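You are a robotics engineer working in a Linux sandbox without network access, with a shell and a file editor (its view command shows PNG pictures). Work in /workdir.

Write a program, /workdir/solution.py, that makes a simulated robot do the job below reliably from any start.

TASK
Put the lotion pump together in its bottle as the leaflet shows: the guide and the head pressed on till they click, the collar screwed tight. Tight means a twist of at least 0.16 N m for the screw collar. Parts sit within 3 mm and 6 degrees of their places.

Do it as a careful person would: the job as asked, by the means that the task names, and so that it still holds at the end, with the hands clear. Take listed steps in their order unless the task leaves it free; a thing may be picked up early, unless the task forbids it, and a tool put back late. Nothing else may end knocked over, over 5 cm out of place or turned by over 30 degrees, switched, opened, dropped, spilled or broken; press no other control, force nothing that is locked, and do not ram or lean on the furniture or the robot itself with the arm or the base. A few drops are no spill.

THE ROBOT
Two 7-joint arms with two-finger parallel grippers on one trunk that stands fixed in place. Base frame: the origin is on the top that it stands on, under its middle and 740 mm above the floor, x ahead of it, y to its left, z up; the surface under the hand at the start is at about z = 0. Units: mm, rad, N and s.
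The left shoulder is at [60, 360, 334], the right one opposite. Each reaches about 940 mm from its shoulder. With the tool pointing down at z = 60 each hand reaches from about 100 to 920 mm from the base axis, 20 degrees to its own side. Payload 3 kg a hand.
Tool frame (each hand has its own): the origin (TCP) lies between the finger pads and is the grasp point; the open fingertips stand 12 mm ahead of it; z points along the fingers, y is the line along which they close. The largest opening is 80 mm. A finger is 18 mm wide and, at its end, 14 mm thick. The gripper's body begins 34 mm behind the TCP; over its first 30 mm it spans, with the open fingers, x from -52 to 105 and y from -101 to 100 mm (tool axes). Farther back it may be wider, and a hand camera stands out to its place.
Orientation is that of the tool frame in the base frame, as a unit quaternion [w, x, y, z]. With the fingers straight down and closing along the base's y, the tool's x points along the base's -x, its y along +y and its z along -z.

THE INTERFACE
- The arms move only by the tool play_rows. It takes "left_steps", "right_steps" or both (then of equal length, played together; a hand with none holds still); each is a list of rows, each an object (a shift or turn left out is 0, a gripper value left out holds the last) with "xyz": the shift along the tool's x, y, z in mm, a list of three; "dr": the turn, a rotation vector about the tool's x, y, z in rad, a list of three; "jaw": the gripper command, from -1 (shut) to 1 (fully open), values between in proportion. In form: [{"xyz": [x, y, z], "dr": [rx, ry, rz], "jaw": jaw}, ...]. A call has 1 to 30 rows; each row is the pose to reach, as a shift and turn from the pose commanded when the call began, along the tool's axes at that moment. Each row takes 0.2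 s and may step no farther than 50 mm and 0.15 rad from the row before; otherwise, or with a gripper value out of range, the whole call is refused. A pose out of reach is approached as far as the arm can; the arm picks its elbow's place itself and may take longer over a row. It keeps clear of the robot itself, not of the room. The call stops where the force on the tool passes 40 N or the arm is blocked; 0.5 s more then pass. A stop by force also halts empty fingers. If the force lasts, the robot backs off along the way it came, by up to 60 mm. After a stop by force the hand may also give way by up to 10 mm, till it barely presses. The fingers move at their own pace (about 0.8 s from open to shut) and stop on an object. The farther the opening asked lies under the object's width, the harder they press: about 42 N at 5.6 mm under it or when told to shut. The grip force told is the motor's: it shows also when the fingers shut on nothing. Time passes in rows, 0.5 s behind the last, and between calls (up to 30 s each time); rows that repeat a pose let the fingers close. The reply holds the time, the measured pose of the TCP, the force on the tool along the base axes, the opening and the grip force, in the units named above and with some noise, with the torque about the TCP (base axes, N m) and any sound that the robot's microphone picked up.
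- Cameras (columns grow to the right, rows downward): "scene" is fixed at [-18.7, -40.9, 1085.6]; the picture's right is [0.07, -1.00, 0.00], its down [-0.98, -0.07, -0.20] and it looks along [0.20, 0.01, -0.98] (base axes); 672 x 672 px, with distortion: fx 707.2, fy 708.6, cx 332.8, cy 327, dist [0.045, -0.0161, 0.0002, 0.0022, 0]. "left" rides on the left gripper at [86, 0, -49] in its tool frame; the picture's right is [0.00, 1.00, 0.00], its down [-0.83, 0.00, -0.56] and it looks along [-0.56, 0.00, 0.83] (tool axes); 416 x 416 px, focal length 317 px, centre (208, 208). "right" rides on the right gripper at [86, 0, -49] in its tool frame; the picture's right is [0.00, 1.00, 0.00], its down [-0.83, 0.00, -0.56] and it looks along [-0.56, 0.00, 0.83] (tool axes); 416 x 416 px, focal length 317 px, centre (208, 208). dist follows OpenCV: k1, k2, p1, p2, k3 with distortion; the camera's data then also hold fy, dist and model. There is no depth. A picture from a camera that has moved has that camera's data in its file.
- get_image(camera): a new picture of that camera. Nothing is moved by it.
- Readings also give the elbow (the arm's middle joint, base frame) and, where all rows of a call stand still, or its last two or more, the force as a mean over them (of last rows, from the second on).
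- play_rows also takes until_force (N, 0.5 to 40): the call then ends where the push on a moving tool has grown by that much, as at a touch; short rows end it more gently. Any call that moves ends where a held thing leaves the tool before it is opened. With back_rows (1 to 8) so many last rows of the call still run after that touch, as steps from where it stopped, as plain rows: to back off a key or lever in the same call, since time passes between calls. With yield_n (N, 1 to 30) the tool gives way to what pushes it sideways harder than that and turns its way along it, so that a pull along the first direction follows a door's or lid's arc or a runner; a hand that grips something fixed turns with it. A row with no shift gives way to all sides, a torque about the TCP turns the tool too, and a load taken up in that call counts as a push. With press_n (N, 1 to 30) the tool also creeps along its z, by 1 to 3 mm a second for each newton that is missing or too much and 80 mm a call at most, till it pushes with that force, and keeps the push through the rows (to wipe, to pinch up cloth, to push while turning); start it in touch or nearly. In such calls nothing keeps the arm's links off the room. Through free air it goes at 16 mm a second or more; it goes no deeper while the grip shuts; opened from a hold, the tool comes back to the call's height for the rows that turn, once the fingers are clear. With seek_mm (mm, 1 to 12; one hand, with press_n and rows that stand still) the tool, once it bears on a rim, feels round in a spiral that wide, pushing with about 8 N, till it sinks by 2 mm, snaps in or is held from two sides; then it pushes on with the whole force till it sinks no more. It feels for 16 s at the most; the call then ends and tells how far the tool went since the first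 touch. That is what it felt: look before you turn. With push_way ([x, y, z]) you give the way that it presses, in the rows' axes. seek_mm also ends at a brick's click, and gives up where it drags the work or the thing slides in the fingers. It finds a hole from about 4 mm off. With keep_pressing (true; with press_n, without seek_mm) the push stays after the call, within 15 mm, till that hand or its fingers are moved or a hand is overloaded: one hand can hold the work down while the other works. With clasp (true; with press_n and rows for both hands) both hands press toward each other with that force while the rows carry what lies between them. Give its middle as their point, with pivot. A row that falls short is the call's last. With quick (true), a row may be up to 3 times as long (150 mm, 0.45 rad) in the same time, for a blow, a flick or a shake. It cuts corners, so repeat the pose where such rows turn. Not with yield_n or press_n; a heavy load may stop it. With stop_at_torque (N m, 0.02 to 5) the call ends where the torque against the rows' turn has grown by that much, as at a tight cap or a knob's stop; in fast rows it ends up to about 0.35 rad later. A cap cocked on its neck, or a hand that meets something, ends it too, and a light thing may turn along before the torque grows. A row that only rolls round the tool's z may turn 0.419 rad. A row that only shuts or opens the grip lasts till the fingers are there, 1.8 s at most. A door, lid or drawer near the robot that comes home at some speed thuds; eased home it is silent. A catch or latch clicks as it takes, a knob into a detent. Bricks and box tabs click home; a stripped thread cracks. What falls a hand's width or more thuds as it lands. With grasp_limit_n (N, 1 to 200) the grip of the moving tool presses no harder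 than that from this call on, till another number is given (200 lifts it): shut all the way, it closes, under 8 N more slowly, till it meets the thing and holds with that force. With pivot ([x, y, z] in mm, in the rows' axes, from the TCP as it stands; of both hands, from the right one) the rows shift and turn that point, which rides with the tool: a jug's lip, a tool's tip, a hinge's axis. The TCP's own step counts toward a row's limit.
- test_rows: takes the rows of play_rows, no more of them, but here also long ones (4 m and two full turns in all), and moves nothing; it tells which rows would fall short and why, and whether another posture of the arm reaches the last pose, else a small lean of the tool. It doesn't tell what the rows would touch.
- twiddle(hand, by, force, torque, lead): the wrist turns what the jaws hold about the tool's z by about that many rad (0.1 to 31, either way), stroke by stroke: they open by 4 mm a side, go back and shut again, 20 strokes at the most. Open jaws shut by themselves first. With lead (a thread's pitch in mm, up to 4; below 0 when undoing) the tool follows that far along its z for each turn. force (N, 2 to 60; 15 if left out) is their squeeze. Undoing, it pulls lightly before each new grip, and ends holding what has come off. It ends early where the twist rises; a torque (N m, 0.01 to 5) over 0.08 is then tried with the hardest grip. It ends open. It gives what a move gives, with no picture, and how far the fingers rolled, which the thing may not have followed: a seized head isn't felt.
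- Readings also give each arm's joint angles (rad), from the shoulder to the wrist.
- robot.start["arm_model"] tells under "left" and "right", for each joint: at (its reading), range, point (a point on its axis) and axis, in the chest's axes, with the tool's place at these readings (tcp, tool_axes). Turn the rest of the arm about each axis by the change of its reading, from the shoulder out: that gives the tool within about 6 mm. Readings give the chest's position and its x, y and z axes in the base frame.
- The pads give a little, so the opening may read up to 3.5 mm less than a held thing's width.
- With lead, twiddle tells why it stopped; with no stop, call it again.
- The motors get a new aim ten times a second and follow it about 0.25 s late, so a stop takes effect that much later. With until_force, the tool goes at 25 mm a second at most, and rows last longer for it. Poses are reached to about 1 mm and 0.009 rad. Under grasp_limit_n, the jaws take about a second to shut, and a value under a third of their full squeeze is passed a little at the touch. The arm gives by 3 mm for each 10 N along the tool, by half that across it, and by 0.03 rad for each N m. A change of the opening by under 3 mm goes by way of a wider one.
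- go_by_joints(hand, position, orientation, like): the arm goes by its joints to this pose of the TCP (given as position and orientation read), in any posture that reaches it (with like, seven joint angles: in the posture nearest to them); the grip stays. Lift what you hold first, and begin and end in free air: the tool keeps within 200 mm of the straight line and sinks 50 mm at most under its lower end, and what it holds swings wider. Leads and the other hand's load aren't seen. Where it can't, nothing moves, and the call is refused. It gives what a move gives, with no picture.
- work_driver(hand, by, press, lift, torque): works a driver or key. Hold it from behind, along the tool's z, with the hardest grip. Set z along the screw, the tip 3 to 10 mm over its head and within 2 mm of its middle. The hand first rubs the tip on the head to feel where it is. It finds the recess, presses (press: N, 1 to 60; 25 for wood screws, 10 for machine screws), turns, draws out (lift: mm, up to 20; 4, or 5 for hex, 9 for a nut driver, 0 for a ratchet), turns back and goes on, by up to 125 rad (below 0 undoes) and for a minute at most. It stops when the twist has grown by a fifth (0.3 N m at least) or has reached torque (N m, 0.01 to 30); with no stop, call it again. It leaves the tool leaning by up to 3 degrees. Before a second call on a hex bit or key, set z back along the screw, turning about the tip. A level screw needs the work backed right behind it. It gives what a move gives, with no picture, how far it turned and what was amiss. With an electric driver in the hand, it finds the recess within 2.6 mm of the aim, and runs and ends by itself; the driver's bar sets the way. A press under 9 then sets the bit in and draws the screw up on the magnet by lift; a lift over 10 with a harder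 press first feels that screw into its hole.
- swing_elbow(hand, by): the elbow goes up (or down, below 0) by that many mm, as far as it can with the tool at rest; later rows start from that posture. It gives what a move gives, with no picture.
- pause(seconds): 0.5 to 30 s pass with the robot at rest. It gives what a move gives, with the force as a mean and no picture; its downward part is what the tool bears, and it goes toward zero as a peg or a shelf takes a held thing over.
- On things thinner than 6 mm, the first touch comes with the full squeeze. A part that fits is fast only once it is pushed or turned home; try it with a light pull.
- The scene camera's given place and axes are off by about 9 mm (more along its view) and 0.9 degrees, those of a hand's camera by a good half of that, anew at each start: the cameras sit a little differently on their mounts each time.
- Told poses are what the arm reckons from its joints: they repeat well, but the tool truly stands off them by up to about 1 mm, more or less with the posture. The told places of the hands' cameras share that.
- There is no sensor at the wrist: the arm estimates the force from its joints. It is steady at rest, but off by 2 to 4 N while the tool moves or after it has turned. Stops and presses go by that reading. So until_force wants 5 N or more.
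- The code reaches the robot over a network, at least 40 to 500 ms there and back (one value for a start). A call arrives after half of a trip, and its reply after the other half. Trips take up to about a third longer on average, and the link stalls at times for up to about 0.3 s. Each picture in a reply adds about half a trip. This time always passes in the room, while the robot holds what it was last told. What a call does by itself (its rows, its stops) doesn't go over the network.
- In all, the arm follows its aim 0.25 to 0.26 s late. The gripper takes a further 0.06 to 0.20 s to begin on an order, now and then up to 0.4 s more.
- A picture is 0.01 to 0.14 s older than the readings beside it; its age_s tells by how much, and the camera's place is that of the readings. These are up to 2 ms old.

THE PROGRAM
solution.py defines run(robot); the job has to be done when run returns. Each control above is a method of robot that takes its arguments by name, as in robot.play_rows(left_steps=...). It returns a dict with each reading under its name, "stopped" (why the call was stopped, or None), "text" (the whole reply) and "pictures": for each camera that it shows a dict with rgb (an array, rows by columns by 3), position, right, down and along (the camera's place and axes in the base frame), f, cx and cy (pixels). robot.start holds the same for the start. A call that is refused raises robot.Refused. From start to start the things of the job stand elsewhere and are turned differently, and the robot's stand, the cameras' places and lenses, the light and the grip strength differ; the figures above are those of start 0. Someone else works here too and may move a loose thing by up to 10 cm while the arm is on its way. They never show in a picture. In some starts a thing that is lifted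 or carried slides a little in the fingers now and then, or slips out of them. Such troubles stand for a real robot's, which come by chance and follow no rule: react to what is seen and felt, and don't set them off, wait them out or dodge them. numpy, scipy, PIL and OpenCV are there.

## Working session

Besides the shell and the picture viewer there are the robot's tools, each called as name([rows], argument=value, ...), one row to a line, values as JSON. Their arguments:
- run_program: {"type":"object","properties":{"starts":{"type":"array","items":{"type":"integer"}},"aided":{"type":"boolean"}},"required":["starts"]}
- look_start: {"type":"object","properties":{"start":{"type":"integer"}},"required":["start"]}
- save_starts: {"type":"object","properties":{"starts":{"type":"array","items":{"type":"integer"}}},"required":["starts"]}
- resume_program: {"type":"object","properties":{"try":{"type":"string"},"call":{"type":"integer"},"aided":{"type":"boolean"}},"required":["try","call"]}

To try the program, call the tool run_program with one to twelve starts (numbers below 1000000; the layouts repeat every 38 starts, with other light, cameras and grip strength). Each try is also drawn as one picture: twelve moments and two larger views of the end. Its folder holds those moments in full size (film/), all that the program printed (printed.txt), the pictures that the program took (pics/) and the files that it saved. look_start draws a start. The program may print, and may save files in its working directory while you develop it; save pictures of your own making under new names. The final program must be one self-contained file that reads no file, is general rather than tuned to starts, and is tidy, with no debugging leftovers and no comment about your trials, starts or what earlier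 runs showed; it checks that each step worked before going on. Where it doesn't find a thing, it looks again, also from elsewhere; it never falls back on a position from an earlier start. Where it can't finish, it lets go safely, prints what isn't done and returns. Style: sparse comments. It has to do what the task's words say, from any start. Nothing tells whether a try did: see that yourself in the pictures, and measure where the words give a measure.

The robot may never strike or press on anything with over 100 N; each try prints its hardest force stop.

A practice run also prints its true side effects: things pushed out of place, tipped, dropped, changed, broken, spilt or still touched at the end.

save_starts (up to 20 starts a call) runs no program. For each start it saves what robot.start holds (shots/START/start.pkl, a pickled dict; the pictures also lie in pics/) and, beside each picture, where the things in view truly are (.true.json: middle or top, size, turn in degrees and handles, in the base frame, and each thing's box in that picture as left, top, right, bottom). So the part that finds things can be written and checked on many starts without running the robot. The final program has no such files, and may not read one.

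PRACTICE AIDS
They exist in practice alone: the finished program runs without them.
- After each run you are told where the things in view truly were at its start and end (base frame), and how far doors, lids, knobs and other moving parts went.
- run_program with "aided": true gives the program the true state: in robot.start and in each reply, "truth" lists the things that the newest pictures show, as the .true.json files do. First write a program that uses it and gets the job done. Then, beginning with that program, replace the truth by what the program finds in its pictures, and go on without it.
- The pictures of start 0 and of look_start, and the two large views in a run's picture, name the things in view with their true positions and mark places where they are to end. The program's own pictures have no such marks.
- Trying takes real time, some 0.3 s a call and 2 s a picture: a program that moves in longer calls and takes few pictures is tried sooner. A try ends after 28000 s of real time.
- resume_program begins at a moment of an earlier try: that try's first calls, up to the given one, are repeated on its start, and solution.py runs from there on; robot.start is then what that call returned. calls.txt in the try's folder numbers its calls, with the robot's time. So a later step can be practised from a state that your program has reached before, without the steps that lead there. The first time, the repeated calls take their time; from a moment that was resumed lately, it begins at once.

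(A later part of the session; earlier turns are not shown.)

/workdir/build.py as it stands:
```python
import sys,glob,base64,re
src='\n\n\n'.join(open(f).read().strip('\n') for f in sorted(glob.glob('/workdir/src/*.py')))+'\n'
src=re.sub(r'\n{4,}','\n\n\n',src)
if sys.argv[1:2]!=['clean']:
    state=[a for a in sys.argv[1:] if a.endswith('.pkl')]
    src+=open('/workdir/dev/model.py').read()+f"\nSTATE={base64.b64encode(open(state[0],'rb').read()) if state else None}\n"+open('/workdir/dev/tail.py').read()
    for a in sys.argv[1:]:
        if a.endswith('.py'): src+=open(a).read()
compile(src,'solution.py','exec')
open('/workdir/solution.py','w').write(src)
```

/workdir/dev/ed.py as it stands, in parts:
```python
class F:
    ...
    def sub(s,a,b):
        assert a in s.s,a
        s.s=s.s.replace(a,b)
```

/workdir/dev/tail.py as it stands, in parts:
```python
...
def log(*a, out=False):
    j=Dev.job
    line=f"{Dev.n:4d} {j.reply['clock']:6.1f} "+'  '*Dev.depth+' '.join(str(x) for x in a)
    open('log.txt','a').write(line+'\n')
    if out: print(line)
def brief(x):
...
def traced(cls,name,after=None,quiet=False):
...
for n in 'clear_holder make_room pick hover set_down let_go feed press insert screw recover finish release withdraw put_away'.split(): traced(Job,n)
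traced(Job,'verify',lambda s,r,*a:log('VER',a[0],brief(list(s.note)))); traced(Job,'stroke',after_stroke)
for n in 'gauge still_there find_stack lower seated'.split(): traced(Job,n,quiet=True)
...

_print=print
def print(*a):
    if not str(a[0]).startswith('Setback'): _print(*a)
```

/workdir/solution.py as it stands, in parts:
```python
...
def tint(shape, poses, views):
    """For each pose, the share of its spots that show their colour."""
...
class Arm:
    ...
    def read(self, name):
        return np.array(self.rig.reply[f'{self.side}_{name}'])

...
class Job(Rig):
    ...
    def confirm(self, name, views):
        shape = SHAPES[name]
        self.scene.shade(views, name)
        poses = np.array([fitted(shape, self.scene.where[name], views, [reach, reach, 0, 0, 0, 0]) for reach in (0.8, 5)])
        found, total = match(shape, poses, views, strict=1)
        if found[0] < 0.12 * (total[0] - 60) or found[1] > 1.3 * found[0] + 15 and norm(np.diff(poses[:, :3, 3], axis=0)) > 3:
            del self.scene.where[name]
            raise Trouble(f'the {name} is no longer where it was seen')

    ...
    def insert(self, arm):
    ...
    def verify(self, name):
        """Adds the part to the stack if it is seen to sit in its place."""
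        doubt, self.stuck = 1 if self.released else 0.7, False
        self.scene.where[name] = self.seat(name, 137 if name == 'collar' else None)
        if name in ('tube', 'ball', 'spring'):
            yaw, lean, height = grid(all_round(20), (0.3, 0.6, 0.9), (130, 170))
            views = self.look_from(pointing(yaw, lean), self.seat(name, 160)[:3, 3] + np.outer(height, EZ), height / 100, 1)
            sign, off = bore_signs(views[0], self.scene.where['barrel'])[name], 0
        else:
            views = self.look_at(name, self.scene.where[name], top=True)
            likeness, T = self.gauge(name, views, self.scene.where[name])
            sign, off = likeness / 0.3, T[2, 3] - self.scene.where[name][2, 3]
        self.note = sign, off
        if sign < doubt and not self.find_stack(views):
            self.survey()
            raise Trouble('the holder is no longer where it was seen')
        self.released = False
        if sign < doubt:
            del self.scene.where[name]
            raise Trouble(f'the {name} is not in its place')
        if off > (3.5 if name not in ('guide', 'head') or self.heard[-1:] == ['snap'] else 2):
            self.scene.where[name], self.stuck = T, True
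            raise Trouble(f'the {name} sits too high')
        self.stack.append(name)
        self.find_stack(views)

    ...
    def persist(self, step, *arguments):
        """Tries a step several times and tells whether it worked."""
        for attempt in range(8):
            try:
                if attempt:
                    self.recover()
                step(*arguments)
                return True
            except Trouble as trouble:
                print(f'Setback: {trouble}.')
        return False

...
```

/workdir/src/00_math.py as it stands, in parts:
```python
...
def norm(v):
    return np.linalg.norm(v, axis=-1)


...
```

View /tmp/a.png

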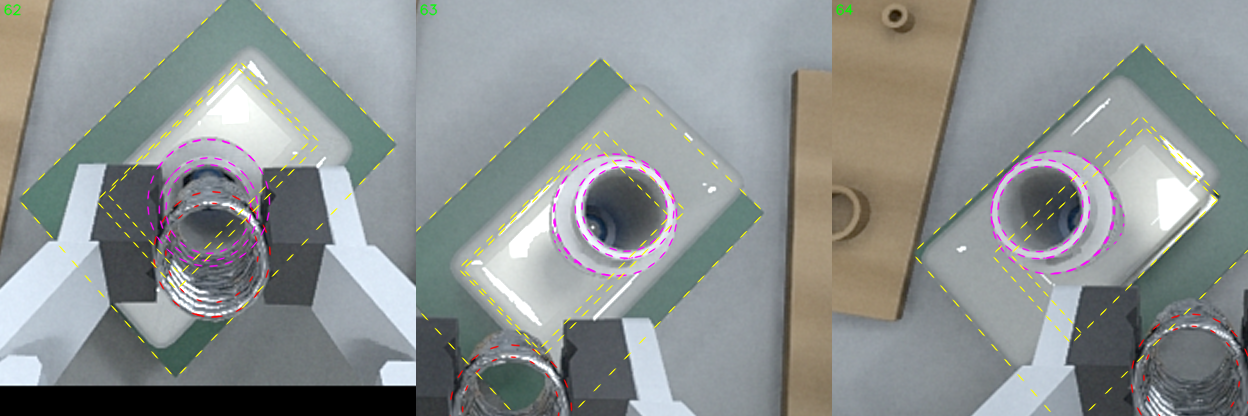

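View /tmp/b.png

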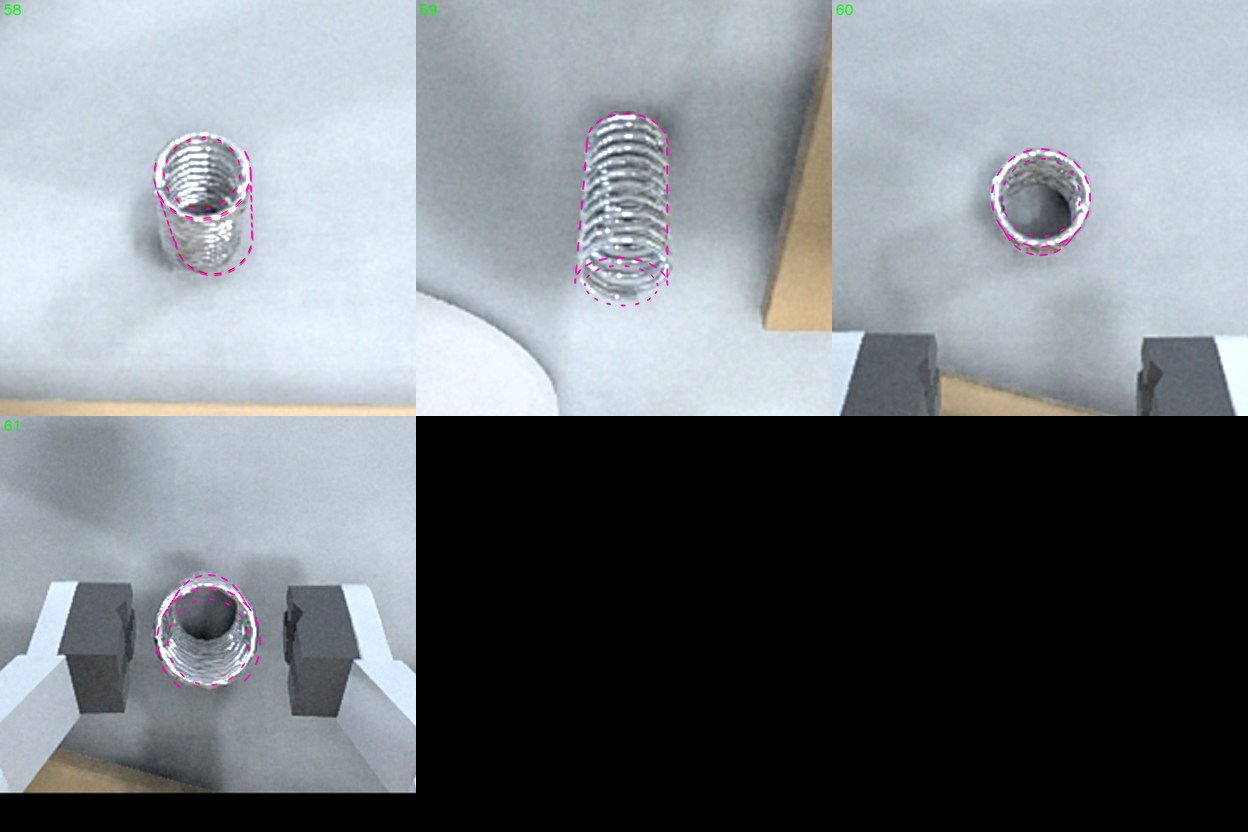

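```bash
cd /workdir && cat dev/ed.py && python3 - <<'E'
import sys; sys.path.insert(0,'dev')
from ed import F
with F('90') as f:
    f.sub("""        if found[0] < 0.12 * (total[0] - 60) or found[1] > 1.3 * found[0] + 15 and norm(np.diff(poses[:, :3, 3], axis=0)) > 3:
""","""        seen = found[0] >= 0.12 * (total[0] - 60) or name == 'spring' and tint(shape, poses, views)[0] > 0.5
        if not seen or found[1] > 1.3 * found[0] + 15 and norm(np.diff(poses[:, :3, 3], axis=0)) > 3:
""")
    f.sub("        self.note = sign, off\n","")
    f.sub("for attempt in range(8):","for attempt in range(12):")
    f.sub("""            except Trouble as trouble:
                print(f'Setback""","""            except (Trouble, LookupError, ValueError) as trouble:
                print(f'Setback""")
t=open('dev/tail.py').read()
t=t.replace("traced(Job,'verify',lambda s,r,*a:log('VER',a[0],brief(list(s.note))))","traced(Job,'verify',lambda s,r,*a:log('VER',a[0]))")
t=t.replace("""_print=print
def print(*a):
    if not str(a[0]).startswith('Setback'): _print(*a)""","""_print=print
def print(*a):
    import sys
    if str(a[0]).startswith('Setback') and not isinstance(sys.exc_info()[1],Trouble): _print('BUG',traceback.format_exc()[-700:])
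    if not str(a[0]).startswith('Setback'): _print(*a)
_bore=bore_signs
def bore_signs(*a):
    r=_bore(*a); log('BORE',{k:round(float(v),2) for k,v in r.items()}); return r""")
open('dev/tail.py','w').write(t)
E
python3 build.py clean && python3 -m pyflakes solution.py; wc solution.py; awk 'length>135' solution.py | wc -l; cat src/00_math.py src/10_kin.py src/20_solids.py src/30_shapes.py src/55_calibrate.py
```

```text
class F:
    def __init__(s,n):
        import glob; s.p=(glob.glob(f'/workdir/src/{n}*.py') or [n])[0]; s.s=open(s.p).read()
    def __enter__(s): return s
    def __exit__(s,t,*a):
        if t is None: open(s.p,'w').write(s.s)
    def rep(s,a,b,new):
        i=s.s.index(a); j=s.s.index(b,i+1) if b else len(s.s); s.s=s.s[:i]+new+s.s[j:]
    def sub(s,a,b):
        assert a in s.s,a
        s.s=s.s.replace(a,b)
 1772 11316 89828 solution.py
3
"""Assembles the lotion pump in its bottle. Lengths in mm, angles in rad, base frame."""
import copy
import itertools
from collections import namedtuple
from contextlib import suppress

import cv2
import numpy as np
from scipy.ndimage import map_coordinates, maximum_filter
from scipy.spatial.transform import Rotation
from scipy.special import softmax

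EX, EY, EZ = np.eye(3)
ORIGIN = np.zeros(3)
DOWN = np.diag([-1.0, 1.0, -1.0])


class Trouble(Exception):
    """A step did not work."""


class Refusal(Trouble):
    """The robot did not take an order."""


def norm(v):
    return np.linalg.norm(v, axis=-1)


def unit(v):
    return v / np.maximum(norm(v), 1e-9)[..., None]


def turn(vector):
    return Rotation.from_rotvec(vector).as_matrix()


def turn_of(R):
    return Rotation.from_matrix(R).as_rotvec()


def turn_onto(a, b):
    return turn(unit(np.cross(a, b)) * np.arctan2(norm(np.cross(a, b)), a @ b))


def about(axis, angle):
    angle = np.asarray(angle, float)
    i, j = (axis + 1) % 3, (axis + 2) % 3
    R = np.zeros(angle.shape + (3, 3))
    R[..., axis, axis] = 1
    R[..., i, i] = R[..., j, j] = np.cos(angle)
    R[..., j, i] = np.sin(angle)
    R[..., i, j] = -R[..., j, i]
    return R


def pose(R=np.eye(3), p=(0, 0, 0)):
    R, p = np.asarray(R, float), np.asarray(p, float)
    T = np.zeros(np.broadcast_shapes(R.shape[:-2], p.shape[:-1]) + (4, 4))
    T[..., :3, :3], T[..., :3, 3], T[..., 3, 3] = R, p, 1
    return T


def shift(x=0, y=0, z=0):
    return pose(p=(x, y, z))


def raised(T, *heights):
    return np.stack([shift(z=height) @ T for height in heights], -3)


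def inv(T):
    return np.linalg.inv(T)


def apply(T, points):
    return np.asarray(points, float) @ T[:3, :3].T + T[:3, 3]


def wrap(angle):
    return (angle + np.pi) % (2 * np.pi) - np.pi


def grid(*ranges):
    return [values.ravel() for values in np.meshgrid(*ranges, indexing='ij')]


def all_round(count):
    return np.arange(count) * 2 * np.pi / count


def pointing(yaw, lean):
    """The tool's axes when it points down, leaning so that its camera rises."""
    return about(2, yaw) @ about(1, lean) @ DOWN


# Arm kinematics

UPPER_ARM = np.array([82.5, 0, 316])
FOREARM = np.array([-82.5, 0, 384])
WRIST_TO_TCP = np.array([-88.0, 0, 207])


class Chain:
    def __init__(self, model, chest):
        self.shoulder = np.add(model['point'][0], chest)
        self.low, self.high = np.array(model['range']).T
        self.signs = np.ones(7)
        self.signs[::2] = np.sign(model['axis'][0][2])

    def frames(self, q):
        """Poses of the upper arm, forearm, wrist and tool."""
        q = np.moveaxis(q * self.signs, -1, 0)
        upper = about(2, q[0]) @ about(1, q[1]) @ about(2, q[2])
        fore = upper @ about(1, q[3])
        rolled = fore @ about(2, q[4])
        bent = rolled @ about(1, q[5])
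        elbow = self.shoulder + upper @ UPPER_ARM
        wrist = elbow + fore @ FOREARM
        return (pose(upper, elbow), pose(rolled, wrist), pose(bent, wrist),
                pose(bent @ about(2, q[6]), wrist + bent @ WRIST_TO_TCP))

    def tool(self, q):
        return self.frames(q)[3]

    def slack(self, q):
        return np.minimum(q - self.low, self.high - q).min(-1)

    def postures(self, T, step=0.06):
        """Joint angles that reach the poses T, and the index of the pose that each reaches."""
        T = np.reshape(T, (-1, 1, 4, 4))
        q7 = np.arange(self.low[6], self.high[6], step) * self.signs[6]
        bent = T[..., :3, :3] @ about(2, -q7)
        back = np.einsum('...ji,...j', bent, self.shoulder - T[..., :3, 3]) + WRIST_TO_TCP
        a, b = norm(UPPER_ARM), norm(FOREARM)
        with np.errstate(invalid='ignore'):
            q4 = np.arccos((norm(back) ** 2 - a * a - b * b) / (2 * a * b)) + np.arccos(UPPER_ARM @ FOREARM / (a * b))
            seen = -(about(1, -q4) @ UPPER_ARM + FOREARM)
            spread = np.arccos(seen[..., 2] / np.hypot(back[..., 0], back[..., 2]))
        index, column = np.nonzero(np.isfinite(spread))
        bent, back, q4, seen, spread = (v[index, column] for v in (bent, back, q4, seen, spread))
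        found = []
        for wrist_side in (1, -1):
            q6 = wrist_side * spread - np.arctan2(back[:, 0], back[:, 2])
            w = np.einsum('nij,nj->ni', about(1, q6), back)
            q5 = np.arctan2(0, seen[:, 0]) - np.arctan2(w[:, 1], w[:, 0])
            U = bent @ about(1, -q6) @ about(2, -q5) @ about(1, -q4)
            for s in (1, -1):
                q = wrap(np.stack([np.arctan2(s * U[:, 1, 2], s * U[:, 0, 2]), s * np.arccos(U[:, 2, 2].clip(-1, 1)),
                                   np.arctan2(s * U[:, 2, 1], -s * U[:, 2, 0]), q4, q5, q6], 1))
                found.append(np.c_[q, q7[column]] * self.signs)
        q, index = np.concatenate(found), np.tile(index, 4)
        within = self.slack(q) > 0
        return q[within], index[within]

    def jacobian(self, q):
        T = self.tool(q[..., None, :] + np.vstack([np.zeros(7), 1e-5 * np.eye(7)]))
        return T[..., 0, :, :], np.swapaxes(pose_gap(T[..., :1, :, :], T[..., 1:, :, :]), -1, -2) / 1e-5

    def follow(self, q, T, rounds=3):
        """The postures next to q that reach the nearby poses T; NaN where there is none."""
        for _ in range(rounds):
            here, J = self.jacobian(q)
            Jt = np.swapaxes(J, -1, -2)
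            step = (Jt @ np.linalg.solve(J @ Jt + 25 * np.eye(6), pose_gap(here, T)[..., None]))[..., 0]
            q = q + step.clip(-0.3, 0.3)
        return np.where((norm(pose_gap(self.tool(q), T)) < 1)[..., None], q, np.nan)


def pose_gap(A, B):
    """Shift and small turn from A to B, the turn weighted as at a 300 mm lever."""
    twist = np.cross(A[..., :3, :3], B[..., :3, :3], axis=-2).sum(-1) / 2
    return np.concatenate([B[..., :3, 3] - A[..., :3, 3], 300 * twist], -1)


# Obstacles are prisms (pose, half sizes, corner radius); the arm is a set of spheres (x, y, z, radius).

def box(x0, x1, y0, y1, z0, z1):
    return shift((x0 + x1) / 2, (y0 + y1) / 2, (z0 + z1) / 2), np.array([x1 - x0, y1 - y0, z1 - z0]) / 2, 0


def cylinder(radius, z0, z1, x=0, y=0):
    return shift(x, y, (z0 + z1) / 2), np.array([0, 0, z1 - z0]) / 2, radius


def placed(T, solids):
    return [(T @ S, half, radius) for S, half, radius in solids]


def distance(solids, points, horizon=130):
    """Distance from each point to the nearest solid, capped at the horizon."""
    flat = np.reshape(points, (-1, 3)).T.astype(np.float32, order='C')
    nearest = np.full(flat.shape[1], horizon, np.float32)
    if not flat.size:
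        return nearest.reshape(np.shape(points)[:-1])
    low, high = flat.min(1), flat.max(1)
    for T, half, radius in solids:
        if norm(T[:3, 3] - T[:3, 3].clip(low, high)) > norm(half) + radius + horizon:
            continue
        T = T.astype(np.float32)
        x, y, z = np.abs(T[:3, :3].T @ (flat - T[:3, 3:])) - half[:, None].astype(np.float32)
        side = np.sqrt(np.maximum(x, 0) ** 2 + np.maximum(y, 0) ** 2) + np.minimum(np.maximum(x, y), 0) - radius
        d = np.sqrt(np.maximum(side, 0) ** 2 + np.maximum(z, 0) ** 2) + np.minimum(np.maximum(side, z), 0)
        np.minimum(nearest, d, out=nearest)
    return nearest.reshape(np.shape(points)[:-1])


def carried(T, spheres):
    return spheres[:, :3] @ np.swapaxes(T[..., :3, :3], -1, -2) + T[..., None, :3, 3]


def gap(solids, T, spheres, horizon=130):
    """For each pose, how far the spheres that it carries stay from the solids."""
    poses = np.reshape(T, (-1, 4, 4))
    batches = np.array_split(poses, 1 + len(poses) * len(spheres) // 40000)
    gaps = [(distance(solids, carried(batch, spheres), horizon) - spheres[:, 3]).min(-1) for batch in batches]
    return np.concatenate(gaps).reshape(np.shape(T)[:-2])


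TABLE = [box(-150, 800, -850, 850, -200, 0)]
WALLS = [box(725, 1200, -1000, 1000, 0, 1500), box(-600, 800, 880, 1200, 0, 1500), box(-600, 800, -1200, -880, 0, 1500),
         box(-600, 800, -1000, 1000, 900, 1500)]
POST = [cylinder(48, 0, 62), cylinder(30, 0, 90), box(-105, 70, -26, 26, 82, 106), cylinder(24, 0, 1200, -10),
        box(-200, 60, -110, 110, 780, 1200)]
ARM_BASES = [solid for y in (360, -360) for solid in (
    cylinder(70, 0, 390, 60, y), cylinder(88, 0, 150, 56, y), box(-110, 85, y - 108, y + 108, 0, 110))]
KEEP_OFF = [cylinder(55, 0, 66), box(-600, -20, -24, 24, 0, 1200)] + [solid for side in (1, -1) for solid in (
    cylinder(102, 0, 100, 59, 356 * side), cylinder(86, 150, 390, 60, 360 * side))]
LAMP = [box(-80, 90, -1050, -555, 0, 460)]
ROOM = TABLE + WALLS + LAMP + POST + ARM_BASES + KEEP_OFF

PALM = np.array([(0, y, -55, 21) for y in range(-84, 85, 21)] + [(0, y, -90, 23) for y in range(-80, 81, 40)]
                + [(x, y, -39, 5) for x in (-14, 14) for y in range(-96, 97, 16)]
                + [(-48, y, z, 6) for y in (-12, 12) for z in (-47, -75)] + [(-37, 0, -61, 16), (58, 0, -78, 14)]
                + [(92, -7, -61, 20), (92, 7, -61, 20), (-14, -66, -126, 22), (14, -66, -126, 22), (0, 75, -108, 20)]
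                + [(0, 0, z, 48) for z in (-140, -195, -250)], float)
WRIST = np.array([(0, 70, 0, 55), (0, -70, 0, 55), (0, 70, -100, 42), (0, -70, -100, 42), (0, 0, 0, 58),
                  (0, 0, -200, 75), (0, 0, -290, 62)], float)
ELBOW = np.array([(0, 55, 0, 62), (0, -55, 0, 62)], float)
SHOULDER = np.array([(-82.5, 0, -60, 64), (-82.5, 0, -150, 66), (-82.5, 0, -235, 80)], float)


def fingers(opening):
    one = [(x, 1, z, 1) for x in (-8, 0, 8) for z in (11, 3, -5)] + [(x, 13, z, 1) for x in (-8, 8) for z in (11, -5)]
    one += [(-3, 7, 5, 7), (3, 7, 5, 7), (0, 17, -14, 10), (0, 20, -27, 11)]
    return np.array([(x, s * (opening / 2 + y), z, r) for s in (1, -1) for x, y, z, r in one])


def first_hit(solids, origins, rays, swell=0):
    """For each ray, the multiple of it at which it enters a solid; infinite where it enters none."""
    nearest = np.full(np.broadcast_shapes(np.shape(origins), np.shape(rays))[:-1], np.inf)
    for T, half, radius in solids:
        o = np.moveaxis((origins - T[:3, 3]) @ T[:3, :3], -1, 0)
        d = np.moveaxis(rays @ T[:3, :3], -1, 0) + 1e-9
        spans = [(-o[k] / d[k], (half[k] + swell) / np.abs(d[k])) for k in ((2,) if radius else (0, 1, 2))]
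        if radius:
            flat = d[0] ** 2 + d[1] ** 2
            inside = flat * (radius + swell) ** 2 - (o[0] * d[1] - o[1] * d[0]) ** 2
            spans.append((-(o[0] * d[0] + o[1] * d[1]) / flat, np.sign(inside) * np.sqrt(np.abs(inside)) / flat))
        enter = np.maximum.reduce([middle - reach for middle, reach in spans]).clip(0)
        leave = np.minimum.reduce([middle + reach for middle, reach in spans])
        nearest = np.where((enter < leave) & (enter < nearest), enter, nearest)
    return nearest


# An outline is a list of short pieces: centre, direction times length, signed radius, side that it must face.

def ring(radius, height, x=0, y=0, weight=1):
    angle = all_round(int(8 + radius))
    pieces = np.zeros((len(angle), 10))
    pieces[:, :3] = about(2, angle)[:, :, 0] * radius + [x, y, height]
    pieces[:, 3:6] = about(2, angle)[:, :, 1] * radius * angle[1] * weight
    return pieces


def rod(p, q, radius=0, facing=(0, 0, 0), weight=1, count=0):
    step = np.subtract(q, p)
    count = count or int(1 + 0.9 * norm(step) ** 0.55)
    return np.array([[*(p + step * (k + 0.5) / count), *(step * weight / count), r, *facing]
                     for k in range(count) for r in {radius, -radius}])


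def wall(radius, low, high, x=0, y=0, weight=1):
    return rod((x, y, low), (x, y, high), radius, weight=weight)


def loop(corners, weight=1):
    return np.vstack([rod(p, q, weight=weight) for p, q in zip(corners, corners[1:] + corners[:1])])


def frame(x, y, height, weight=1):
    return loop([(-x, -y, height), (x, -y, height), (x, y, height), (-x, y, height)], weight)


def rounded_box(half, height, radius):
    pieces = []
    for a, b, c in ((EX, EY, EZ), (EY, EZ, EX), (EZ, EX, EY)):
        for side in (b + c, b - c, c - b, -b - c):
            ends = [(side + way) * np.subtract(half, radius) + height * EZ for way in (a, -a)]
            pieces.append(rod(*ends, radius, unit(side)))
    return np.vstack(pieces)


class Shape:
    """A thing's solids, visible outline, coloured spots and resting tilts; its origin is the middle of its foot."""

    def __init__(self, solids, outline, spots, tilts=(0,), period=0, rolls=0, finish='plain'):
        self.solids, self.pieces, self.period, self.finish = solids, np.vstack(outline), period, finish
        self.spots = {tone: np.array(points, float)[:, :3] for tone, points in spots.items()}
        self.rests = about(0, np.radians(tilts)) @ about(2, np.radians(rolls))
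        self.hull = np.vstack([apply(T, np.vstack([ring(radius, z)[:, :3] for z in (-half[2], half[2])]) if radius
                                     else half * list(itertools.product((-1, 1), repeat=3))) for T, half, radius in solids])
        self.corners = np.vstack([apply(T, about(2, all_round(6))[:, :, 0] * radius + half * z if radius
                                        else half * list(itertools.product((-1, 1), (-1, 1), [z])))
                                  for T, half, radius in solids for z in ((-1, 0, 1) if half[2] > 15 else (-1, 1))])
        self.height = self.hull[:, 2].max()
        self.middle = self.height / 2 * EZ
        self.size = norm(self.hull - self.middle).max()

    @staticmethod
    def joined(members):
        solids = [solid for shape, T in members for solid in placed(T, shape.solids)]
        return Shape(solids, [np.c_[apply(T, p[:, :3]), p[:, 3:6] @ T[:3, :3].T, p[:, 6], p[:, 7:] @ T[:3, :3].T]
                              for shape, T in members for p in [shape.pieces]], {})

    def centre(self, poses):
        return poses[..., :3, 3] + poses[..., :3, :3] @ self.middle

    def postures(self):
        """For each resting tilt, poses turned all round with their middle over the origin."""
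        for rest in self.rests:
            count = 1 if not self.period and abs(rest[2, 2]) > 0.99 else int(min(14 + self.size / 2, 100))
            R = about(2, all_round(count)) @ rest
            yield pose(R, -R @ self.middle * [1, 1, 0] - (self.hull @ rest[2]).min() * EZ)

    def outline(self, eyes):
        """Points and directions of the outline as seen from each eye; hidden pieces get no length."""
        centre, along, radius, facing = np.split(self.pieces, [3, 6, 7], axis=1)
        across = np.cross(unit(along), eyes[:, None] - centre)
        near = np.minimum(np.abs(radius) / (norm(across)[..., None] + 1e-9), 1)
        out = np.sign(radius) * np.sqrt(1 - near ** 2) * unit(across) + near * np.cross(unit(across), unit(along))
        points = centre + np.abs(radius) * out
        shown = (near[..., 0] < 1) & ((out * facing).sum(-1) >= 0.7 * norm(facing))
        shown &= np.isinf(first_hit(self.solids, points, eyes[:, None] - points, -0.1)) | (norm(facing) > 0)
        used = shown.any(0)
        return points[:, used], (along * shown[..., None])[:, used]


class MirrorBall(Shape):
    def outline(self, eyes):
        """The ball's rim and the horizon that it reflects."""
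        back = unit(eyes - self.middle)[:, None]
        level = unit(self.pieces[:, :3])
        curves = self.middle + self.height / 2 * np.array([unit(np.cross(back, level)), unit(back + level)])
        along = (np.roll(curves, -1, 2) - np.roll(curves, 1, 2)) / 2
        return np.concatenate(curves, 1), np.concatenate(along, 1)


def axis_spots(*heights):
    return np.outer(heights, EZ)


def board(x, y, pegs):
    return Shape([box(-x, x, -y, y, 0, 9)] + [cylinder(r, 9, top, u, v) for u, v, r, _, top in pegs],
                 [frame(x, y, 9), frame(x, y, 0, 0.5)] + [ring(r, top, u, v) for u, v, *radii, top in pegs for r in radii if r],
                 {'wood': [(u * x, v * y, 9) for u in (-0.9, -0.3, 0.3, 0.9) for v in (-0.9, -0.3, 0.3, 0.9)]},
                 period=2 * np.pi)


SLANT = pose(about(1, -1.08))
SHAPES = {
    'holder': Shape(
        [box(-75, 75, -55, 55, 0, 10), box(-75, -48.5, -55, 55, 0, 38), box(48.5, 75, -55, 55, 0, 38),
         box(-75, 75, -55, -28, 0, 38), box(-75, 75, 28, 55, 0, 38)],
        [frame(75, 55, 38), frame(48.5, 28, 38), frame(75, 55, 10.5), frame(48.5, 28, 10.5)],
        {'green': np.vstack([frame(68, 48, 36)[::3], frame(55, 34, 36)[::3]])}, period=np.pi),
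    'large board': board(95, 110, [(-55, -20, 18, 14.2, 39), (10, -20, 8.8, 5, 39)]),
    'small board': board(85, 100, [(-45, 50, 14.3, 10.6, 19.5), (-50, -60, 7, 4, 18.5), (5, -60, 5.6, 0, 22.5)]),
    'leaflet': Shape(
        placed(SLANT, [box(0, 303, -215, 215, -6, 0)]) + [box(8, 195, -215, 215, -5, 5), box(135, 195, -215, 215, 0, 240)],
        [loop([apply(SLANT, (v, u, 0)) for v, u in ((0, -210), (0, 210), (300, 210), (300, -210))])],
        {'edgy': apply(SLANT, [(v, u, 0) for v in (30, 60, 90) for u in range(-190, 191, 38)]),
         'green': apply(SLANT, [(20, u, 0) for u in range(-190, -55, 13)])}, period=2 * np.pi),
    'bottle': Shape(
        [box(-47.5, 47.5, -27, 27, 0, 112), cylinder(17.5, 112, 134)],
        [rounded_box((47.5, 27, 55.8), 55.8, 5.5), ring(17.5, 134), ring(14.3, 134), wall(17.5, 113, 133)]
        + [loop([(-35.2, y, 76), (35.2, y, 76), (35.2, y, 86), (-35.2, y, 86)]) for y in (-27, 27)],
        {'edgy': np.vstack([ring(15, 130)[::4, :3], [(x, y, 78) for x in (-30, 0, 30) for y in (-27, 27)]]),
         'green': [(x, y, 81) for x in (-25, 0, 25) for y in (-27, 27)]}, (0, 90, 90), np.pi, (0, 0, 90), 'faint'),
    'barrel': Shape(
        [cylinder(9.3, 0, 8), cylinder(13, 8, 86), cylinder(17.5, 70, 73)],
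        [ring(9.3, 0, weight=0.5), ring(13, 8, weight=0.5), wall(13, 8, 70), ring(17.5, 70), ring(17.5, 73), wall(13, 73, 86),
         ring(13, 86), ring(11.2, 86)],
        {'edgy': axis_spots(8, 40, 70, 84)}, (0, 86, 180)),
    'tube': Shape(
        [cylinder(4.5, 0, 65), cylinder(10, 65, 76)],
        [ring(4.5, 0), wall(4.5, 0, 64), ring(10, 65), wall(10, 65, 76), ring(10, 76), ring(7.15, 76)],
        {'blue': ring(7, 71)[::4]}, (0, 85, 180)),
    'ball': MirrorBall([cylinder(4.2, 1.9, 10.1), cylinder(0.1, 0, 12)], [ring(8, 0)], {'glinting': axis_spots(7)}, finish='shiny'),
    'spring': Shape(
        [cylinder(9.25, 0, 40)],
        [ring(9.25, 0.5), ring(7.3, 0, weight=0.5), wall(9.25, 0.5, 39.5), ring(9.25, 39.5), ring(7.3, 40, weight=0.5)],
        {'glinting': np.vstack([ring(4, height)[::3] for height in (4, 14, 26, 36)])}, (0, 90), finish='shiny'),
    'plunger': Shape(
        [cylinder(8, 0, 1.3), cylinder(10, 1.3, 12), cylinder(6, 12, 62)],
        [ring(10, 1.3), wall(10, 1.3, 12), ring(10, 12), ring(6, 12), wall(6, 12, 60), ring(4.9, 62)],
        {'orange': ring(8, 8)[::4]}, (0, 95, 180)),
    'guide': Shape(
        [cylinder(10.2, 0, 8), cylinder(13, 8, 18)],
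        [ring(7, 0), ring(10.2, 1, weight=0.5), wall(10.2, 1, 8), ring(13, 8), wall(13, 8, 18), ring(13, 18), ring(6.4, 18)],
        {'edgy': ring(12, 14)[::4]}, (0, 66, 90, 180)),
    'collar': Shape(
        [cylinder(21.4, 0, 21), cylinder(20, 21, 22)],
        [ring(18.5, 0, weight=0.5), ring(21.4, 0), wall(21.4, 0, 21), ring(21.4, 21), ring(13.6, 22)],
        {'dark': ring(16, 12)[::3]}, (0, 90, 180)),
    'head': Shape(
        [cylinder(13, 0, 19), cylinder(16, 19, 22), cylinder(6, 22, 24), box(0, 57, -2.6, 2.6, 16, 21)],
        [ring(6.3, 0), ring(13, 0), wall(13, 0, 10), ring(16, 19), wall(16, 19, 22), ring(16, 22), rod((17, 0, 18.8), (50, 0, 18.4), 3.8)],
        {'dark': [(-8, 0, 14), (0, 8, 14), (0, -8, 14), (25, 0, 18), (38, 0, 18), (50, 0, 17)]},
        (0, 81, -81, 180), 2 * np.pi, (0, -13, 13, 0)),
}

def calibrate(views):
    """Finds how each camera sits on its hand, from its own fingers and from the holder and boards."""
    groups = {arm: [view for view in views if view.arm is arm] for arm in dict.fromkeys(view.arm for view in views)}
    pads = {arm: [(view, finger_shape(view.opening)) for view in own[:2] + own[-1:]] for arm, own in groups.items()}
    for arm in groups:
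        arm.mount = climb(lambda M, blur: sum(match(shape, view.T @ inv(M), [view], blur)[0] for view, shape in pads[arm]),
                          np.array([CAMERA] * 6), ORIGIN, [6, 6, 6, 0, 0, 0], (1.3, 1.3, 1, 0.6, 0.6, 0, 0, 0), 150)[0]
    scene = Scene()
    for names, blur in ((FIXTURES[:1], 9), (FIXTURES[:3], 6), (FIXTURES[:3], 4.5)):
        scene.where.clear()
        for name in names:
            scene.where[name] = scene.search(name, views, blur=blur)[0][0]
        Scene().shade(views, None)
        for arm, own in groups.items():
            def merit(M, blur):
                return sum(match(SHAPES[name], view.T @ M @ inv(view.tool) @ T, [view], blur)[0]
                           for view in own for name, T in scene.where.items())
            arm.mount = inv(climb(merit, inv([arm.mount] * 2), ORIGIN, np.r_[ORIGIN, [blur / 900] * 3], blur * 0.7 ** np.arange(5))[0])
    arms, things = list(groups), list(scene.where.items())
    starts = np.array([inv(arm.mount) for arm in arms] + [T for _, T in things] + [view.tool for view in views])
    pairs = [(i, k) for i, view in enumerate(views) for k, (name, T) in enumerate(things) if view.ranges(SHAPES[name], T)]

    def sights(x):
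        cameras, places, tools = np.split(nudged(starts, x.reshape(-1, 6), ORIGIN), [len(arms), -len(views)])
        return ([(view, shape, camera, 0.2) for arm, camera in zip(arms, cameras) for view, shape in pads[arm]]
                + [(views[i], SHAPES[things[k][0]], cameras[arms.index(views[i].arm)] @ inv(tools[i]) @ places[k], 0.2)
                   for i, k in pairs])

    spread = [2, 2, 2, 0.02, 0.02, 0.02] * len(arms) + [3, 3, 0, 0, 0, 0.02] * len(things) + [0.5, 0.5, 0.5, 0, 0, 0] * len(views)
    for arm, camera in zip(arms, nudged(starts, settle(sights, spread).reshape(-1, 6), ORIGIN)):
        arm.mount = inv(camera)
python3.13: No module named pyflakes
```

run_program(starts=[200,201,202,203,204,205,206,207,208,209])

```text
start 200: the program ran to its end; ended at 769 s after 436 calls; force stops 0; side effects: none; picture: runs/045_start200/film.png
truly, at the start (base frame, mm): bottle holder middle [158.0, 29.0, 19.0], turned 178.0 degrees; oblong lotion bottle middle [386.0, 101.0, 67.0], turned -9.0 degrees; pump barrel middle [491.0, 264.0, 43.0], turned -44.0 degrees; dip tube middle [431.0, 206.0, 38.0], turned -54.0 degrees; pump spring middle [292.0, -278.0, 20.0], turned -68.0 degrees; pump plunger middle [245.0, -171.0, 40.0], turned 170.0 degrees; stem guide middle [360.0, -162.0, 13.0], turned 88.0 degrees; screw collar middle [304.0, 333.0, 20.0], turned 56.0 degrees; pump head middle [341.0, -49.0, 12.0], turned -62.0 degrees; lotion pump leaflet middle [500.0, -219.0, 133.0], turned -87.0 degrees; large pump parts board middle [238.0, 261.0, 20.0], turned -88.0 degrees
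truly, at the end (base frame, mm): bottle holder middle [158.0, 28.0, 19.0], turned 178.0 degrees; oblong lotion bottle middle [159.0, 28.0, 77.0], turned -3.0 degrees; pump barrel middle [159.0, 28.0, 117.0], turned 39.0 degrees; dip tube middle [159.0, 28.0, 56.0], turned -21.0 degrees; pump plunger middle [159.0, 27.0, 165.0], turned 127.0 degrees; stem guide middle [159.0, 28.0, 161.0], turned -76.0 degrees; screw collar middle [159.0, 28.0, 139.0], turned -15.0 degrees; pump head middle [180.0, 27.0, 197.0], turned -2.0 degrees
The pump is assembled.

start 201: the program ran to its end; ended at 665 s after 422 calls; force stops 0; side effects: none; picture: runs/045_start201/film.png
truly, at the start (base frame, mm): bottle holder middle [326.0, -14.0, 19.0], turned 76.0 degrees; oblong lotion bottle middle [479.0, 288.0, 67.0], turned 166.0 degrees; pump barrel middle [219.0, 195.0, 52.0], turned 58.0 degrees; dip tube middle [317.0, 326.0, 38.0], turned 63.0 degrees; steel valve ball middle [354.0, -330.0, 6.0], turned 161.0 degrees; pump spring middle [198.0, 25.0, 20.0], turned 74.0 degrees; pump plunger middle [184.0, -14.0, 31.0], turned 84.0 degrees; stem guide middle [407.0, -320.0, 9.0], turned 56.0 degrees; screw collar middle [118.0, -5.0, 11.0], turned 13.0 degrees; pump head middle [303.0, -177.0, 21.0], turned -34.0 degrees; lotion pump leaflet middle [553.0, -300.0, 133.0], turned -90.0 degrees; small pump parts board middle [295.0, -220.0, 11.0], turned -90.0 degrees; large pump parts board middle [305.0, 190.0, 20.0], turned -90.0 degrees
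truly, at the end (base frame, mm): bottle holder middle [326.0, -14.0, 19.0], turned 75.0 degrees; oblong lotion bottle middle [326.0, -14.0, 77.0], turned 74.0 degrees; pump barrel middle [326.0, -14.0, 117.0], turned 63.0 degrees; dip tube middle [326.0, -13.0, 56.0], turned -27.0 degrees; pump plunger middle [326.0, -13.0, 165.0], turned 96.0 degrees; stem guide middle [326.0, -14.0, 161.0], turned 103.0 degrees; screw collar middle [326.0, -14.0, 139.0], turned 8.0 degrees; pump head middle [321.0, -34.0, 196.0], turned -104.0 degrees
The pump is assembled.

start 202: the program ran to its end; ended at 780 s after 516 calls; force stops 0; side effects: none; picture: runs/045_start202/film.png
truly, at the start (base frame, mm): bottle holder middle [164.0, -23.0, 19.0], turned 67.0 degrees; oblong lotion bottle middle [109.0, 189.0, 67.0], turned -102.0 degrees; pump barrel middle [218.0, 265.0, 52.0], turned 112.0 degrees; dip tube middle [394.0, 395.0, 38.0], turned 66.0 degrees; steel valve ball middle [383.0, -135.0, 15.0], turned 50.0 degrees; pump spring middle [298.0, -158.0, 29.0], turned -139.0 degrees; pump plunger middle [485.0, 68.0, 31.0], turned 109.0 degrees; stem guide middle [78.0, -165.0, 9.0], turned -143.0 degrees; screw collar middle [314.0, 20.0, 11.0], turned 146.0 degrees; pump head middle [450.0, -11.0, 12.0], turned 45.0 degrees; lotion pump leaflet middle [525.0, -279.0, 133.0], turned -93.0 degrees; small pump parts board middle [295.0, -220.0, 11.0], turned -90.0 degrees; large pump parts board middle [305.0, 190.0, 20.0], turned -90.0 degrees
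truly, at the end (base frame, mm): bottle holder middle [164.0, -22.0, 19.0], turned 65.0 degrees; oblong lotion bottle middle [164.0, -23.0, 77.0], turned -116.0 degrees; pump barrel middle [163.0, -22.0, 117.0], turned 169.0 degrees; stem guide middle [163.0, -22.0, 161.0], turned -176.0 degrees; screw collar middle [164.0, -23.0, 139.0], turned 118.0 degrees; pump head middle [155.0, -41.0, 197.0], turned -115.0 degrees
Setback: the head slipped out of the fingers.
The pump is assembled.

start 203: the program ran to its end; ended at 943 s after 578 calls; force stops 0; side effects: none; picture: runs/045_start203/film.png
truly, at the start (base frame, mm): bottle holder middle [330.0, -31.0, 19.0], turned 143.0 degrees; oblong lotion bottle middle [131.0, 208.0, 27.0], turned 78.0 degrees; pump barrel middle [344.0, 325.0, 43.0], turned -178.0 degrees; dip tube middle [132.0, 23.0, 38.0], turned 63.0 degrees; steel valve ball middle [198.0, -228.0, 15.0], turned -167.0 degrees; pump spring middle [155.0, -239.0, 20.0], turned -72.0 degrees; pump plunger middle [105.0, 74.0, 31.0], turned 24.0 degrees; stem guide middle [362.0, -340.0, 9.0], turned -48.0 degrees; pump head middle [138.0, -135.0, 12.0], turned 97.0 degrees; lotion pump leaflet middle [551.0, -304.0, 133.0], turned -90.0 degrees; large pump parts board middle [321.0, 181.0, 20.0], turned -88.0 degrees
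truly, at the end (base frame, mm): bottle holder middle [330.0, -31.0, 19.0], turned 143.0 degrees; oblong lotion bottle middle [330.0, -31.0, 77.0], turned 142.0 degrees; pump barrel middle [330.0, -32.0, 117.0], turned 177.0 degrees; dip tube middle [330.0, -32.0, 56.0], turned 50.0 degrees; pump plunger middle [330.0, -32.0, 165.0], turned 23.0 degrees; stem guide middle [330.0, -32.0, 161.0], turned -34.0 degrees; screw collar middle [330.0, -31.0, 139.0], turned 149.0 degrees; pump head middle [314.0, -20.0, 196.0], turned 143.0 degrees
Setback: the head slipped out of the fingers.
The pump is assembled.

start 204: the program ran to its end; ended at 776 s after 513 calls; force stops 0; side effects: none; picture: runs/045_start204/film.png
truly, at the start (base frame, mm): bottle holder middle [221.0, -28.0, 19.0], turned -40.0 degrees; oblong lotion bottle middle [377.0, 373.0, 67.0], turned -35.0 degrees; pump barrel middle [108.0, 216.0, 43.0], turned -28.0 degrees; dip tube middle [245.0, 323.0, 7.0], turned -6.0 degrees; steel valve ball middle [349.0, -21.0, 6.0], turned 118.0 degrees; pump spring middle [254.0, -264.0, 29.0], turned -144.0 degrees; pump plunger middle [149.0, -176.0, 8.0], turned 94.0 degrees; stem guide middle [344.0, -359.0, 9.0], turned 30.0 degrees; screw collar middle [216.0, 216.0, 20.0], turned 100.0 degrees; pump head middle [299.0, -160.0, 21.0], turned -14.0 degrees; lotion pump leaflet middle [531.0, -289.0, 133.0], turned -95.0 degrees; small pump parts board middle [294.0, -223.0, 11.0], turned -87.0 degrees; large pump parts board middle [315.0, 178.0, 20.0], turned -92.0 degrees
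truly, at the end (base frame, mm): bottle holder middle [221.0, -27.0, 19.0], turned -42.0 degrees; oblong lotion bottle middle [221.0, -27.0, 77.0], turned -43.0 degrees; pump barrel middle [222.0, -27.0, 117.0], turned 46.0 degrees; dip tube middle [223.0, -27.0, 56.0], turned 72.0 degrees; pump plunger middle [222.0, -27.0, 165.0], turned 58.0 degrees; stem guide middle [222.0, -27.0, 161.0], turned 53.0 degrees; screw collar middle [221.0, -27.0, 139.0], turned 143.0 degrees; pump head middle [207.0, -13.0, 196.0], turned 138.0 degrees
Setback: the head is no longer where it was seen.
The pump is assembled.

start 205: the program ran to its end; ended at 771 s after 558 calls; force stops 0; side effects: none; picture: runs/045_start205/film.png
truly, at the start (base frame, mm): bottle holder middle [320.0, 27.0, 19.0], turned -94.0 degrees; oblong lotion bottle middle [347.0, 341.0, 76.0], turned -37.0 degrees; pump barrel middle [501.0, 266.0, 43.0], turned -73.0 degrees; dip tube middle [459.0, 163.0, 38.0], turned -92.0 degrees; steel valve ball middle [171.0, -54.0, 6.0], turned 60.0 degrees; pump plunger middle [221.0, -174.0, 40.0], turned 132.0 degrees; stem guide middle [246.0, -231.0, 18.0], turned 50.0 degrees; pump head middle [475.0, 43.0, 12.0], turned 107.0 degrees; lotion pump leaflet middle [568.0, -239.0, 133.0], turned -91.0 degrees; small pump parts board middle [308.0, -186.0, 11.0], turned -87.0 degrees; large pump parts board middle [303.0, 256.0, 20.0], turned -92.0 degrees
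truly, at the end (base frame, mm): bottle holder middle [320.0, 27.0, 19.0], turned -97.0 degrees; oblong lotion bottle middle [320.0, 27.0, 77.0], turned -97.0 degrees; pump barrel middle [321.0, 28.0, 117.0], turned -99.0 degrees; dip tube middle [321.0, 28.0, 56.0], turned -159.0 degrees; pump plunger middle [321.0, 27.0, 165.0], turned 123.0 degrees; stem guide middle [321.0, 28.0, 161.0], turned 43.0 degrees; screw collar middle [320.0, 27.0, 139.0], turned -128.0 degrees; pump head middle [322.0, 48.0, 195.0], turned 86.0 degrees
Setback: the guide is no longer where it was seen.
The pump is assembled.

start 206: the program ran to its end; ended at 859 s after 486 calls; force stops 0; side effects: none; picture: runs/045_start206/film.png
truly, at the start (base frame, mm): bottle holder middle [263.0, 0.0, 19.0], turned -89.0 degrees; oblong lotion bottle middle [498.0, 48.0, 67.0], turned 116.0 degrees; pump barrel middle [368.0, 223.0, 52.0], turned -56.0 degrees; dip tube middle [410.0, -26.0, 38.0], turned 13.0 degrees; pump spring middle [353.0, -90.0, 9.0], turned -178.0 degrees; pump plunger middle [162.0, 16.0, 31.0], turned -81.0 degrees; stem guide middle [157.0, -175.0, 9.0], turned -23.0 degrees; screw collar middle [317.0, 340.0, 11.0], turned 14.0 degrees; pump head middle [374.0, -303.0, 12.0], turned 157.0 degrees; lotion pump leaflet middle [554.0, -298.0, 133.0], turned -94.0 degrees; small pump parts board middle [286.0, -203.0, 11.0], turned -88.0 degrees; large pump parts board middle [305.0, 190.0, 20.0], turned -90.0 degrees
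truly, at the end (base frame, mm): bottle holder middle [263.0, 0.0, 19.0], turned -90.0 degrees; oblong lotion bottle middle [263.0, 0.0, 77.0], turned 89.0 degrees; pump barrel middle [262.0, 0.0, 117.0], turned -105.0 degrees; stem guide middle [262.0, 0.0, 161.0], turned -16.0 degrees; screw collar middle [263.0, 0.0, 139.0], turned -44.0 degrees; pump head middle [262.0, -21.0, 197.0], turned -89.0 degrees
The pump is assembled.

start 207: the program ran to its end; ended at 631 s after 425 calls; force stops 0; side effects: none; picture: runs/045_start207/film.png
truly, at the start (base frame, mm): bottle holder middle [269.0, 66.0, 19.0], turned -91.0 degrees; oblong lotion bottle middle [496.0, 134.0, 67.0], turned -121.0 degrees; pump barrel middle [167.0, 230.0, 43.0], turned -53.0 degrees; dip tube middle [340.0, 221.0, 47.0], turned 110.0 degrees; steel valve ball middle [361.0, -95.0, 15.0], turned 77.0 degrees; pump spring middle [277.0, -192.0, 29.0], turned -1.0 degrees; pump plunger middle [149.0, -105.0, 31.0], turned -75.0 degrees; stem guide middle [85.0, -198.0, 9.0], turned 135.0 degrees; screw collar middle [402.0, 267.0, 20.0], turned -153.0 degrees; pump head middle [252.0, -102.0, 21.0], turned 129.0 degrees; lotion pump leaflet middle [532.0, -173.0, 133.0], turned -94.0 degrees; large pump parts board middle [326.0, 309.0, 20.0], turned -86.0 degrees; small pump parts board middle [296.0, -114.0, 11.0], turned -91.0 degrees
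truly, at the end (base frame, mm): bottle holder middle [269.0, 67.0, 19.0], turned -92.0 degrees; oblong lotion bottle middle [269.0, 67.0, 77.0], turned -93.0 degrees; pump barrel middle [269.0, 67.0, 117.0], turned -51.0 degrees; dip tube middle [269.0, 67.0, 56.0], turned 129.0 degrees; pump plunger middle [269.0, 67.0, 165.0], turned -86.0 degrees; stem guide middle [269.0, 67.0, 161.0], turned 66.0 degrees; screw collar middle [269.0, 67.0, 139.0], turned 143.0 degrees; pump head middle [270.0, 88.0, 196.0], turned 89.0 degrees
The pump is assembled.

start 208: the program ran to its end; ended at 655 s after 416 calls; force stops 0; side effects: none; picture: runs/045_start208/film.png
truly, at the start (base frame, mm): bottle holder middle [305.0, 178.0, 19.0], turned 104.0 degrees; oblong lotion bottle middle [372.0, 548.0, 67.0], turned 158.0 degrees; pump barrel middle [415.0, 241.0, 43.0], turned 21.0 degrees; dip tube middle [259.0, 474.0, 47.0], turned 138.0 degrees; steel valve ball middle [159.0, -60.0, 6.0], turned 82.0 degrees; pump spring middle [346.0, -33.0, 29.0], turned -54.0 degrees; pump plunger middle [251.0, -105.0, 40.0], turned -119.0 degrees; stem guide middle [321.0, -99.0, 18.0], turned 61.0 degrees; screw collar middle [232.0, 581.0, 11.0], turned 91.0 degrees; pump head middle [163.0, 195.0, 12.0], turned 137.0 degrees; lotion pump leaflet middle [568.0, -79.0, 133.0], turned -106.0 degrees; large pump parts board middle [285.0, 383.0, 20.0], turned -94.0 degrees; small pump parts board middle [298.0, -32.0, 11.0], turned -88.0 degrees
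truly, at the end (base frame, mm): bottle holder middle [305.0, 178.0, 19.0], turned 103.0 degrees; oblong lotion bottle middle [305.0, 177.0, 77.0], turned 102.0 degrees; pump barrel middle [305.0, 177.0, 117.0], turned 15.0 degrees; dip tube middle [305.0, 177.0, 56.0], turned 105.0 degrees; pump plunger middle [305.0, 177.0, 165.0], turned -42.0 degrees; stem guide middle [305.0, 177.0, 161.0], turned 136.0 degrees; screw collar middle [305.0, 177.0, 139.0], turned -39.0 degrees; pump head middle [300.0, 197.0, 196.0], turned 104.0 degrees
truly, parts that move: panel lamp button slides from 0 (shut) to 3 (open) mm: -0 at the start, -0 to -0 on the way, -0 at the end
The pump is assembled.

start 209: the program ran to its end; ended at 628 s after 437 calls; force stops 0; side effects: none; picture: runs/045_start209/film.png
truly, at the start (base frame, mm): bottle holder middle [284.0, -114.0, 19.0], turned -172.0 degrees; oblong lotion bottle middle [511.0, 128.0, 67.0], turned 105.0 degrees; pump barrel middle [440.0, -38.0, 43.0], turned -81.0 degrees; dip tube middle [355.0, 83.0, 47.0], turned 172.0 degrees; steel valve ball middle [360.0, -420.0, 6.0], turned -32.0 degrees; pump spring middle [518.0, -136.0, 20.0], turned 159.0 degrees; pump plunger middle [27.0, -148.0, 31.0], turned -98.0 degrees; stem guide middle [349.0, -502.0, 9.0], turned -167.0 degrees; screw collar middle [354.0, 170.0, 20.0], turned 69.0 degrees; pump head middle [326.0, -263.0, 21.0], turned 8.0 degrees; lotion pump leaflet middle [568.0, -394.0, 133.0], turned -81.0 degrees; small pump parts board middle [295.0, -324.0, 11.0], turned -94.0 degrees
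truly, at the end (base frame, mm): bottle holder middle [284.0, -114.0, 19.0], turned -172.0 degrees; oblong lotion bottle middle [284.0, -114.0, 77.0], turned 7.0 degrees; pump barrel middle [283.0, -114.0, 117.0], turned -109.0 degrees; pump plunger middle [283.0, -114.0, 165.0], turned -126.0 degrees; stem guide middle [283.0, -114.0, 161.0], turned -128.0 degrees; screw collar middle [284.0, -114.0, 139.0], turned 130.0 degrees; pump head middle [304.0, -111.0, 197.0], turned 8.0 degrees
The pump is assembled.
```

```bash
cd /workdir && ls runs/045_start202 runs/045_start202/film; ls runs/045_start202/pics | head -5; ls runs/045_start202/pics | wc -l; sed -n '400,412p' runs/045_start202/calls.txt | cut -c1-400
```

```text
runs/045_start202:
calls.txt
film
film.png
pics
printed.txt
solution.py

runs/045_start202/film:
00_0s.png
01_27s.png
02_51s.png
03_112s.png
04_147s.png
05_187s.png
06_237s.png
07_297s.png
08_369s.png
09_512s.png
10_632s.png
11_780s.png
000_left.json
000_left.png
000_right.json
000_right.png
000_scene.json
242
400 621.0 s go_by_joints
401 621.0 s get_image
402 621.2 s test_rows
403 623.5 s play_rows
404 623.6 s get_image
405 624.7 s play_rows
406 626.4 s play_rows
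407 627.4 s play_rows
408 628.6 s play_rows
409 629.7 s play_rows
410 632.4 s go_by_joints
411 633.4 s play_rows
412 635.0 s play_rows
```

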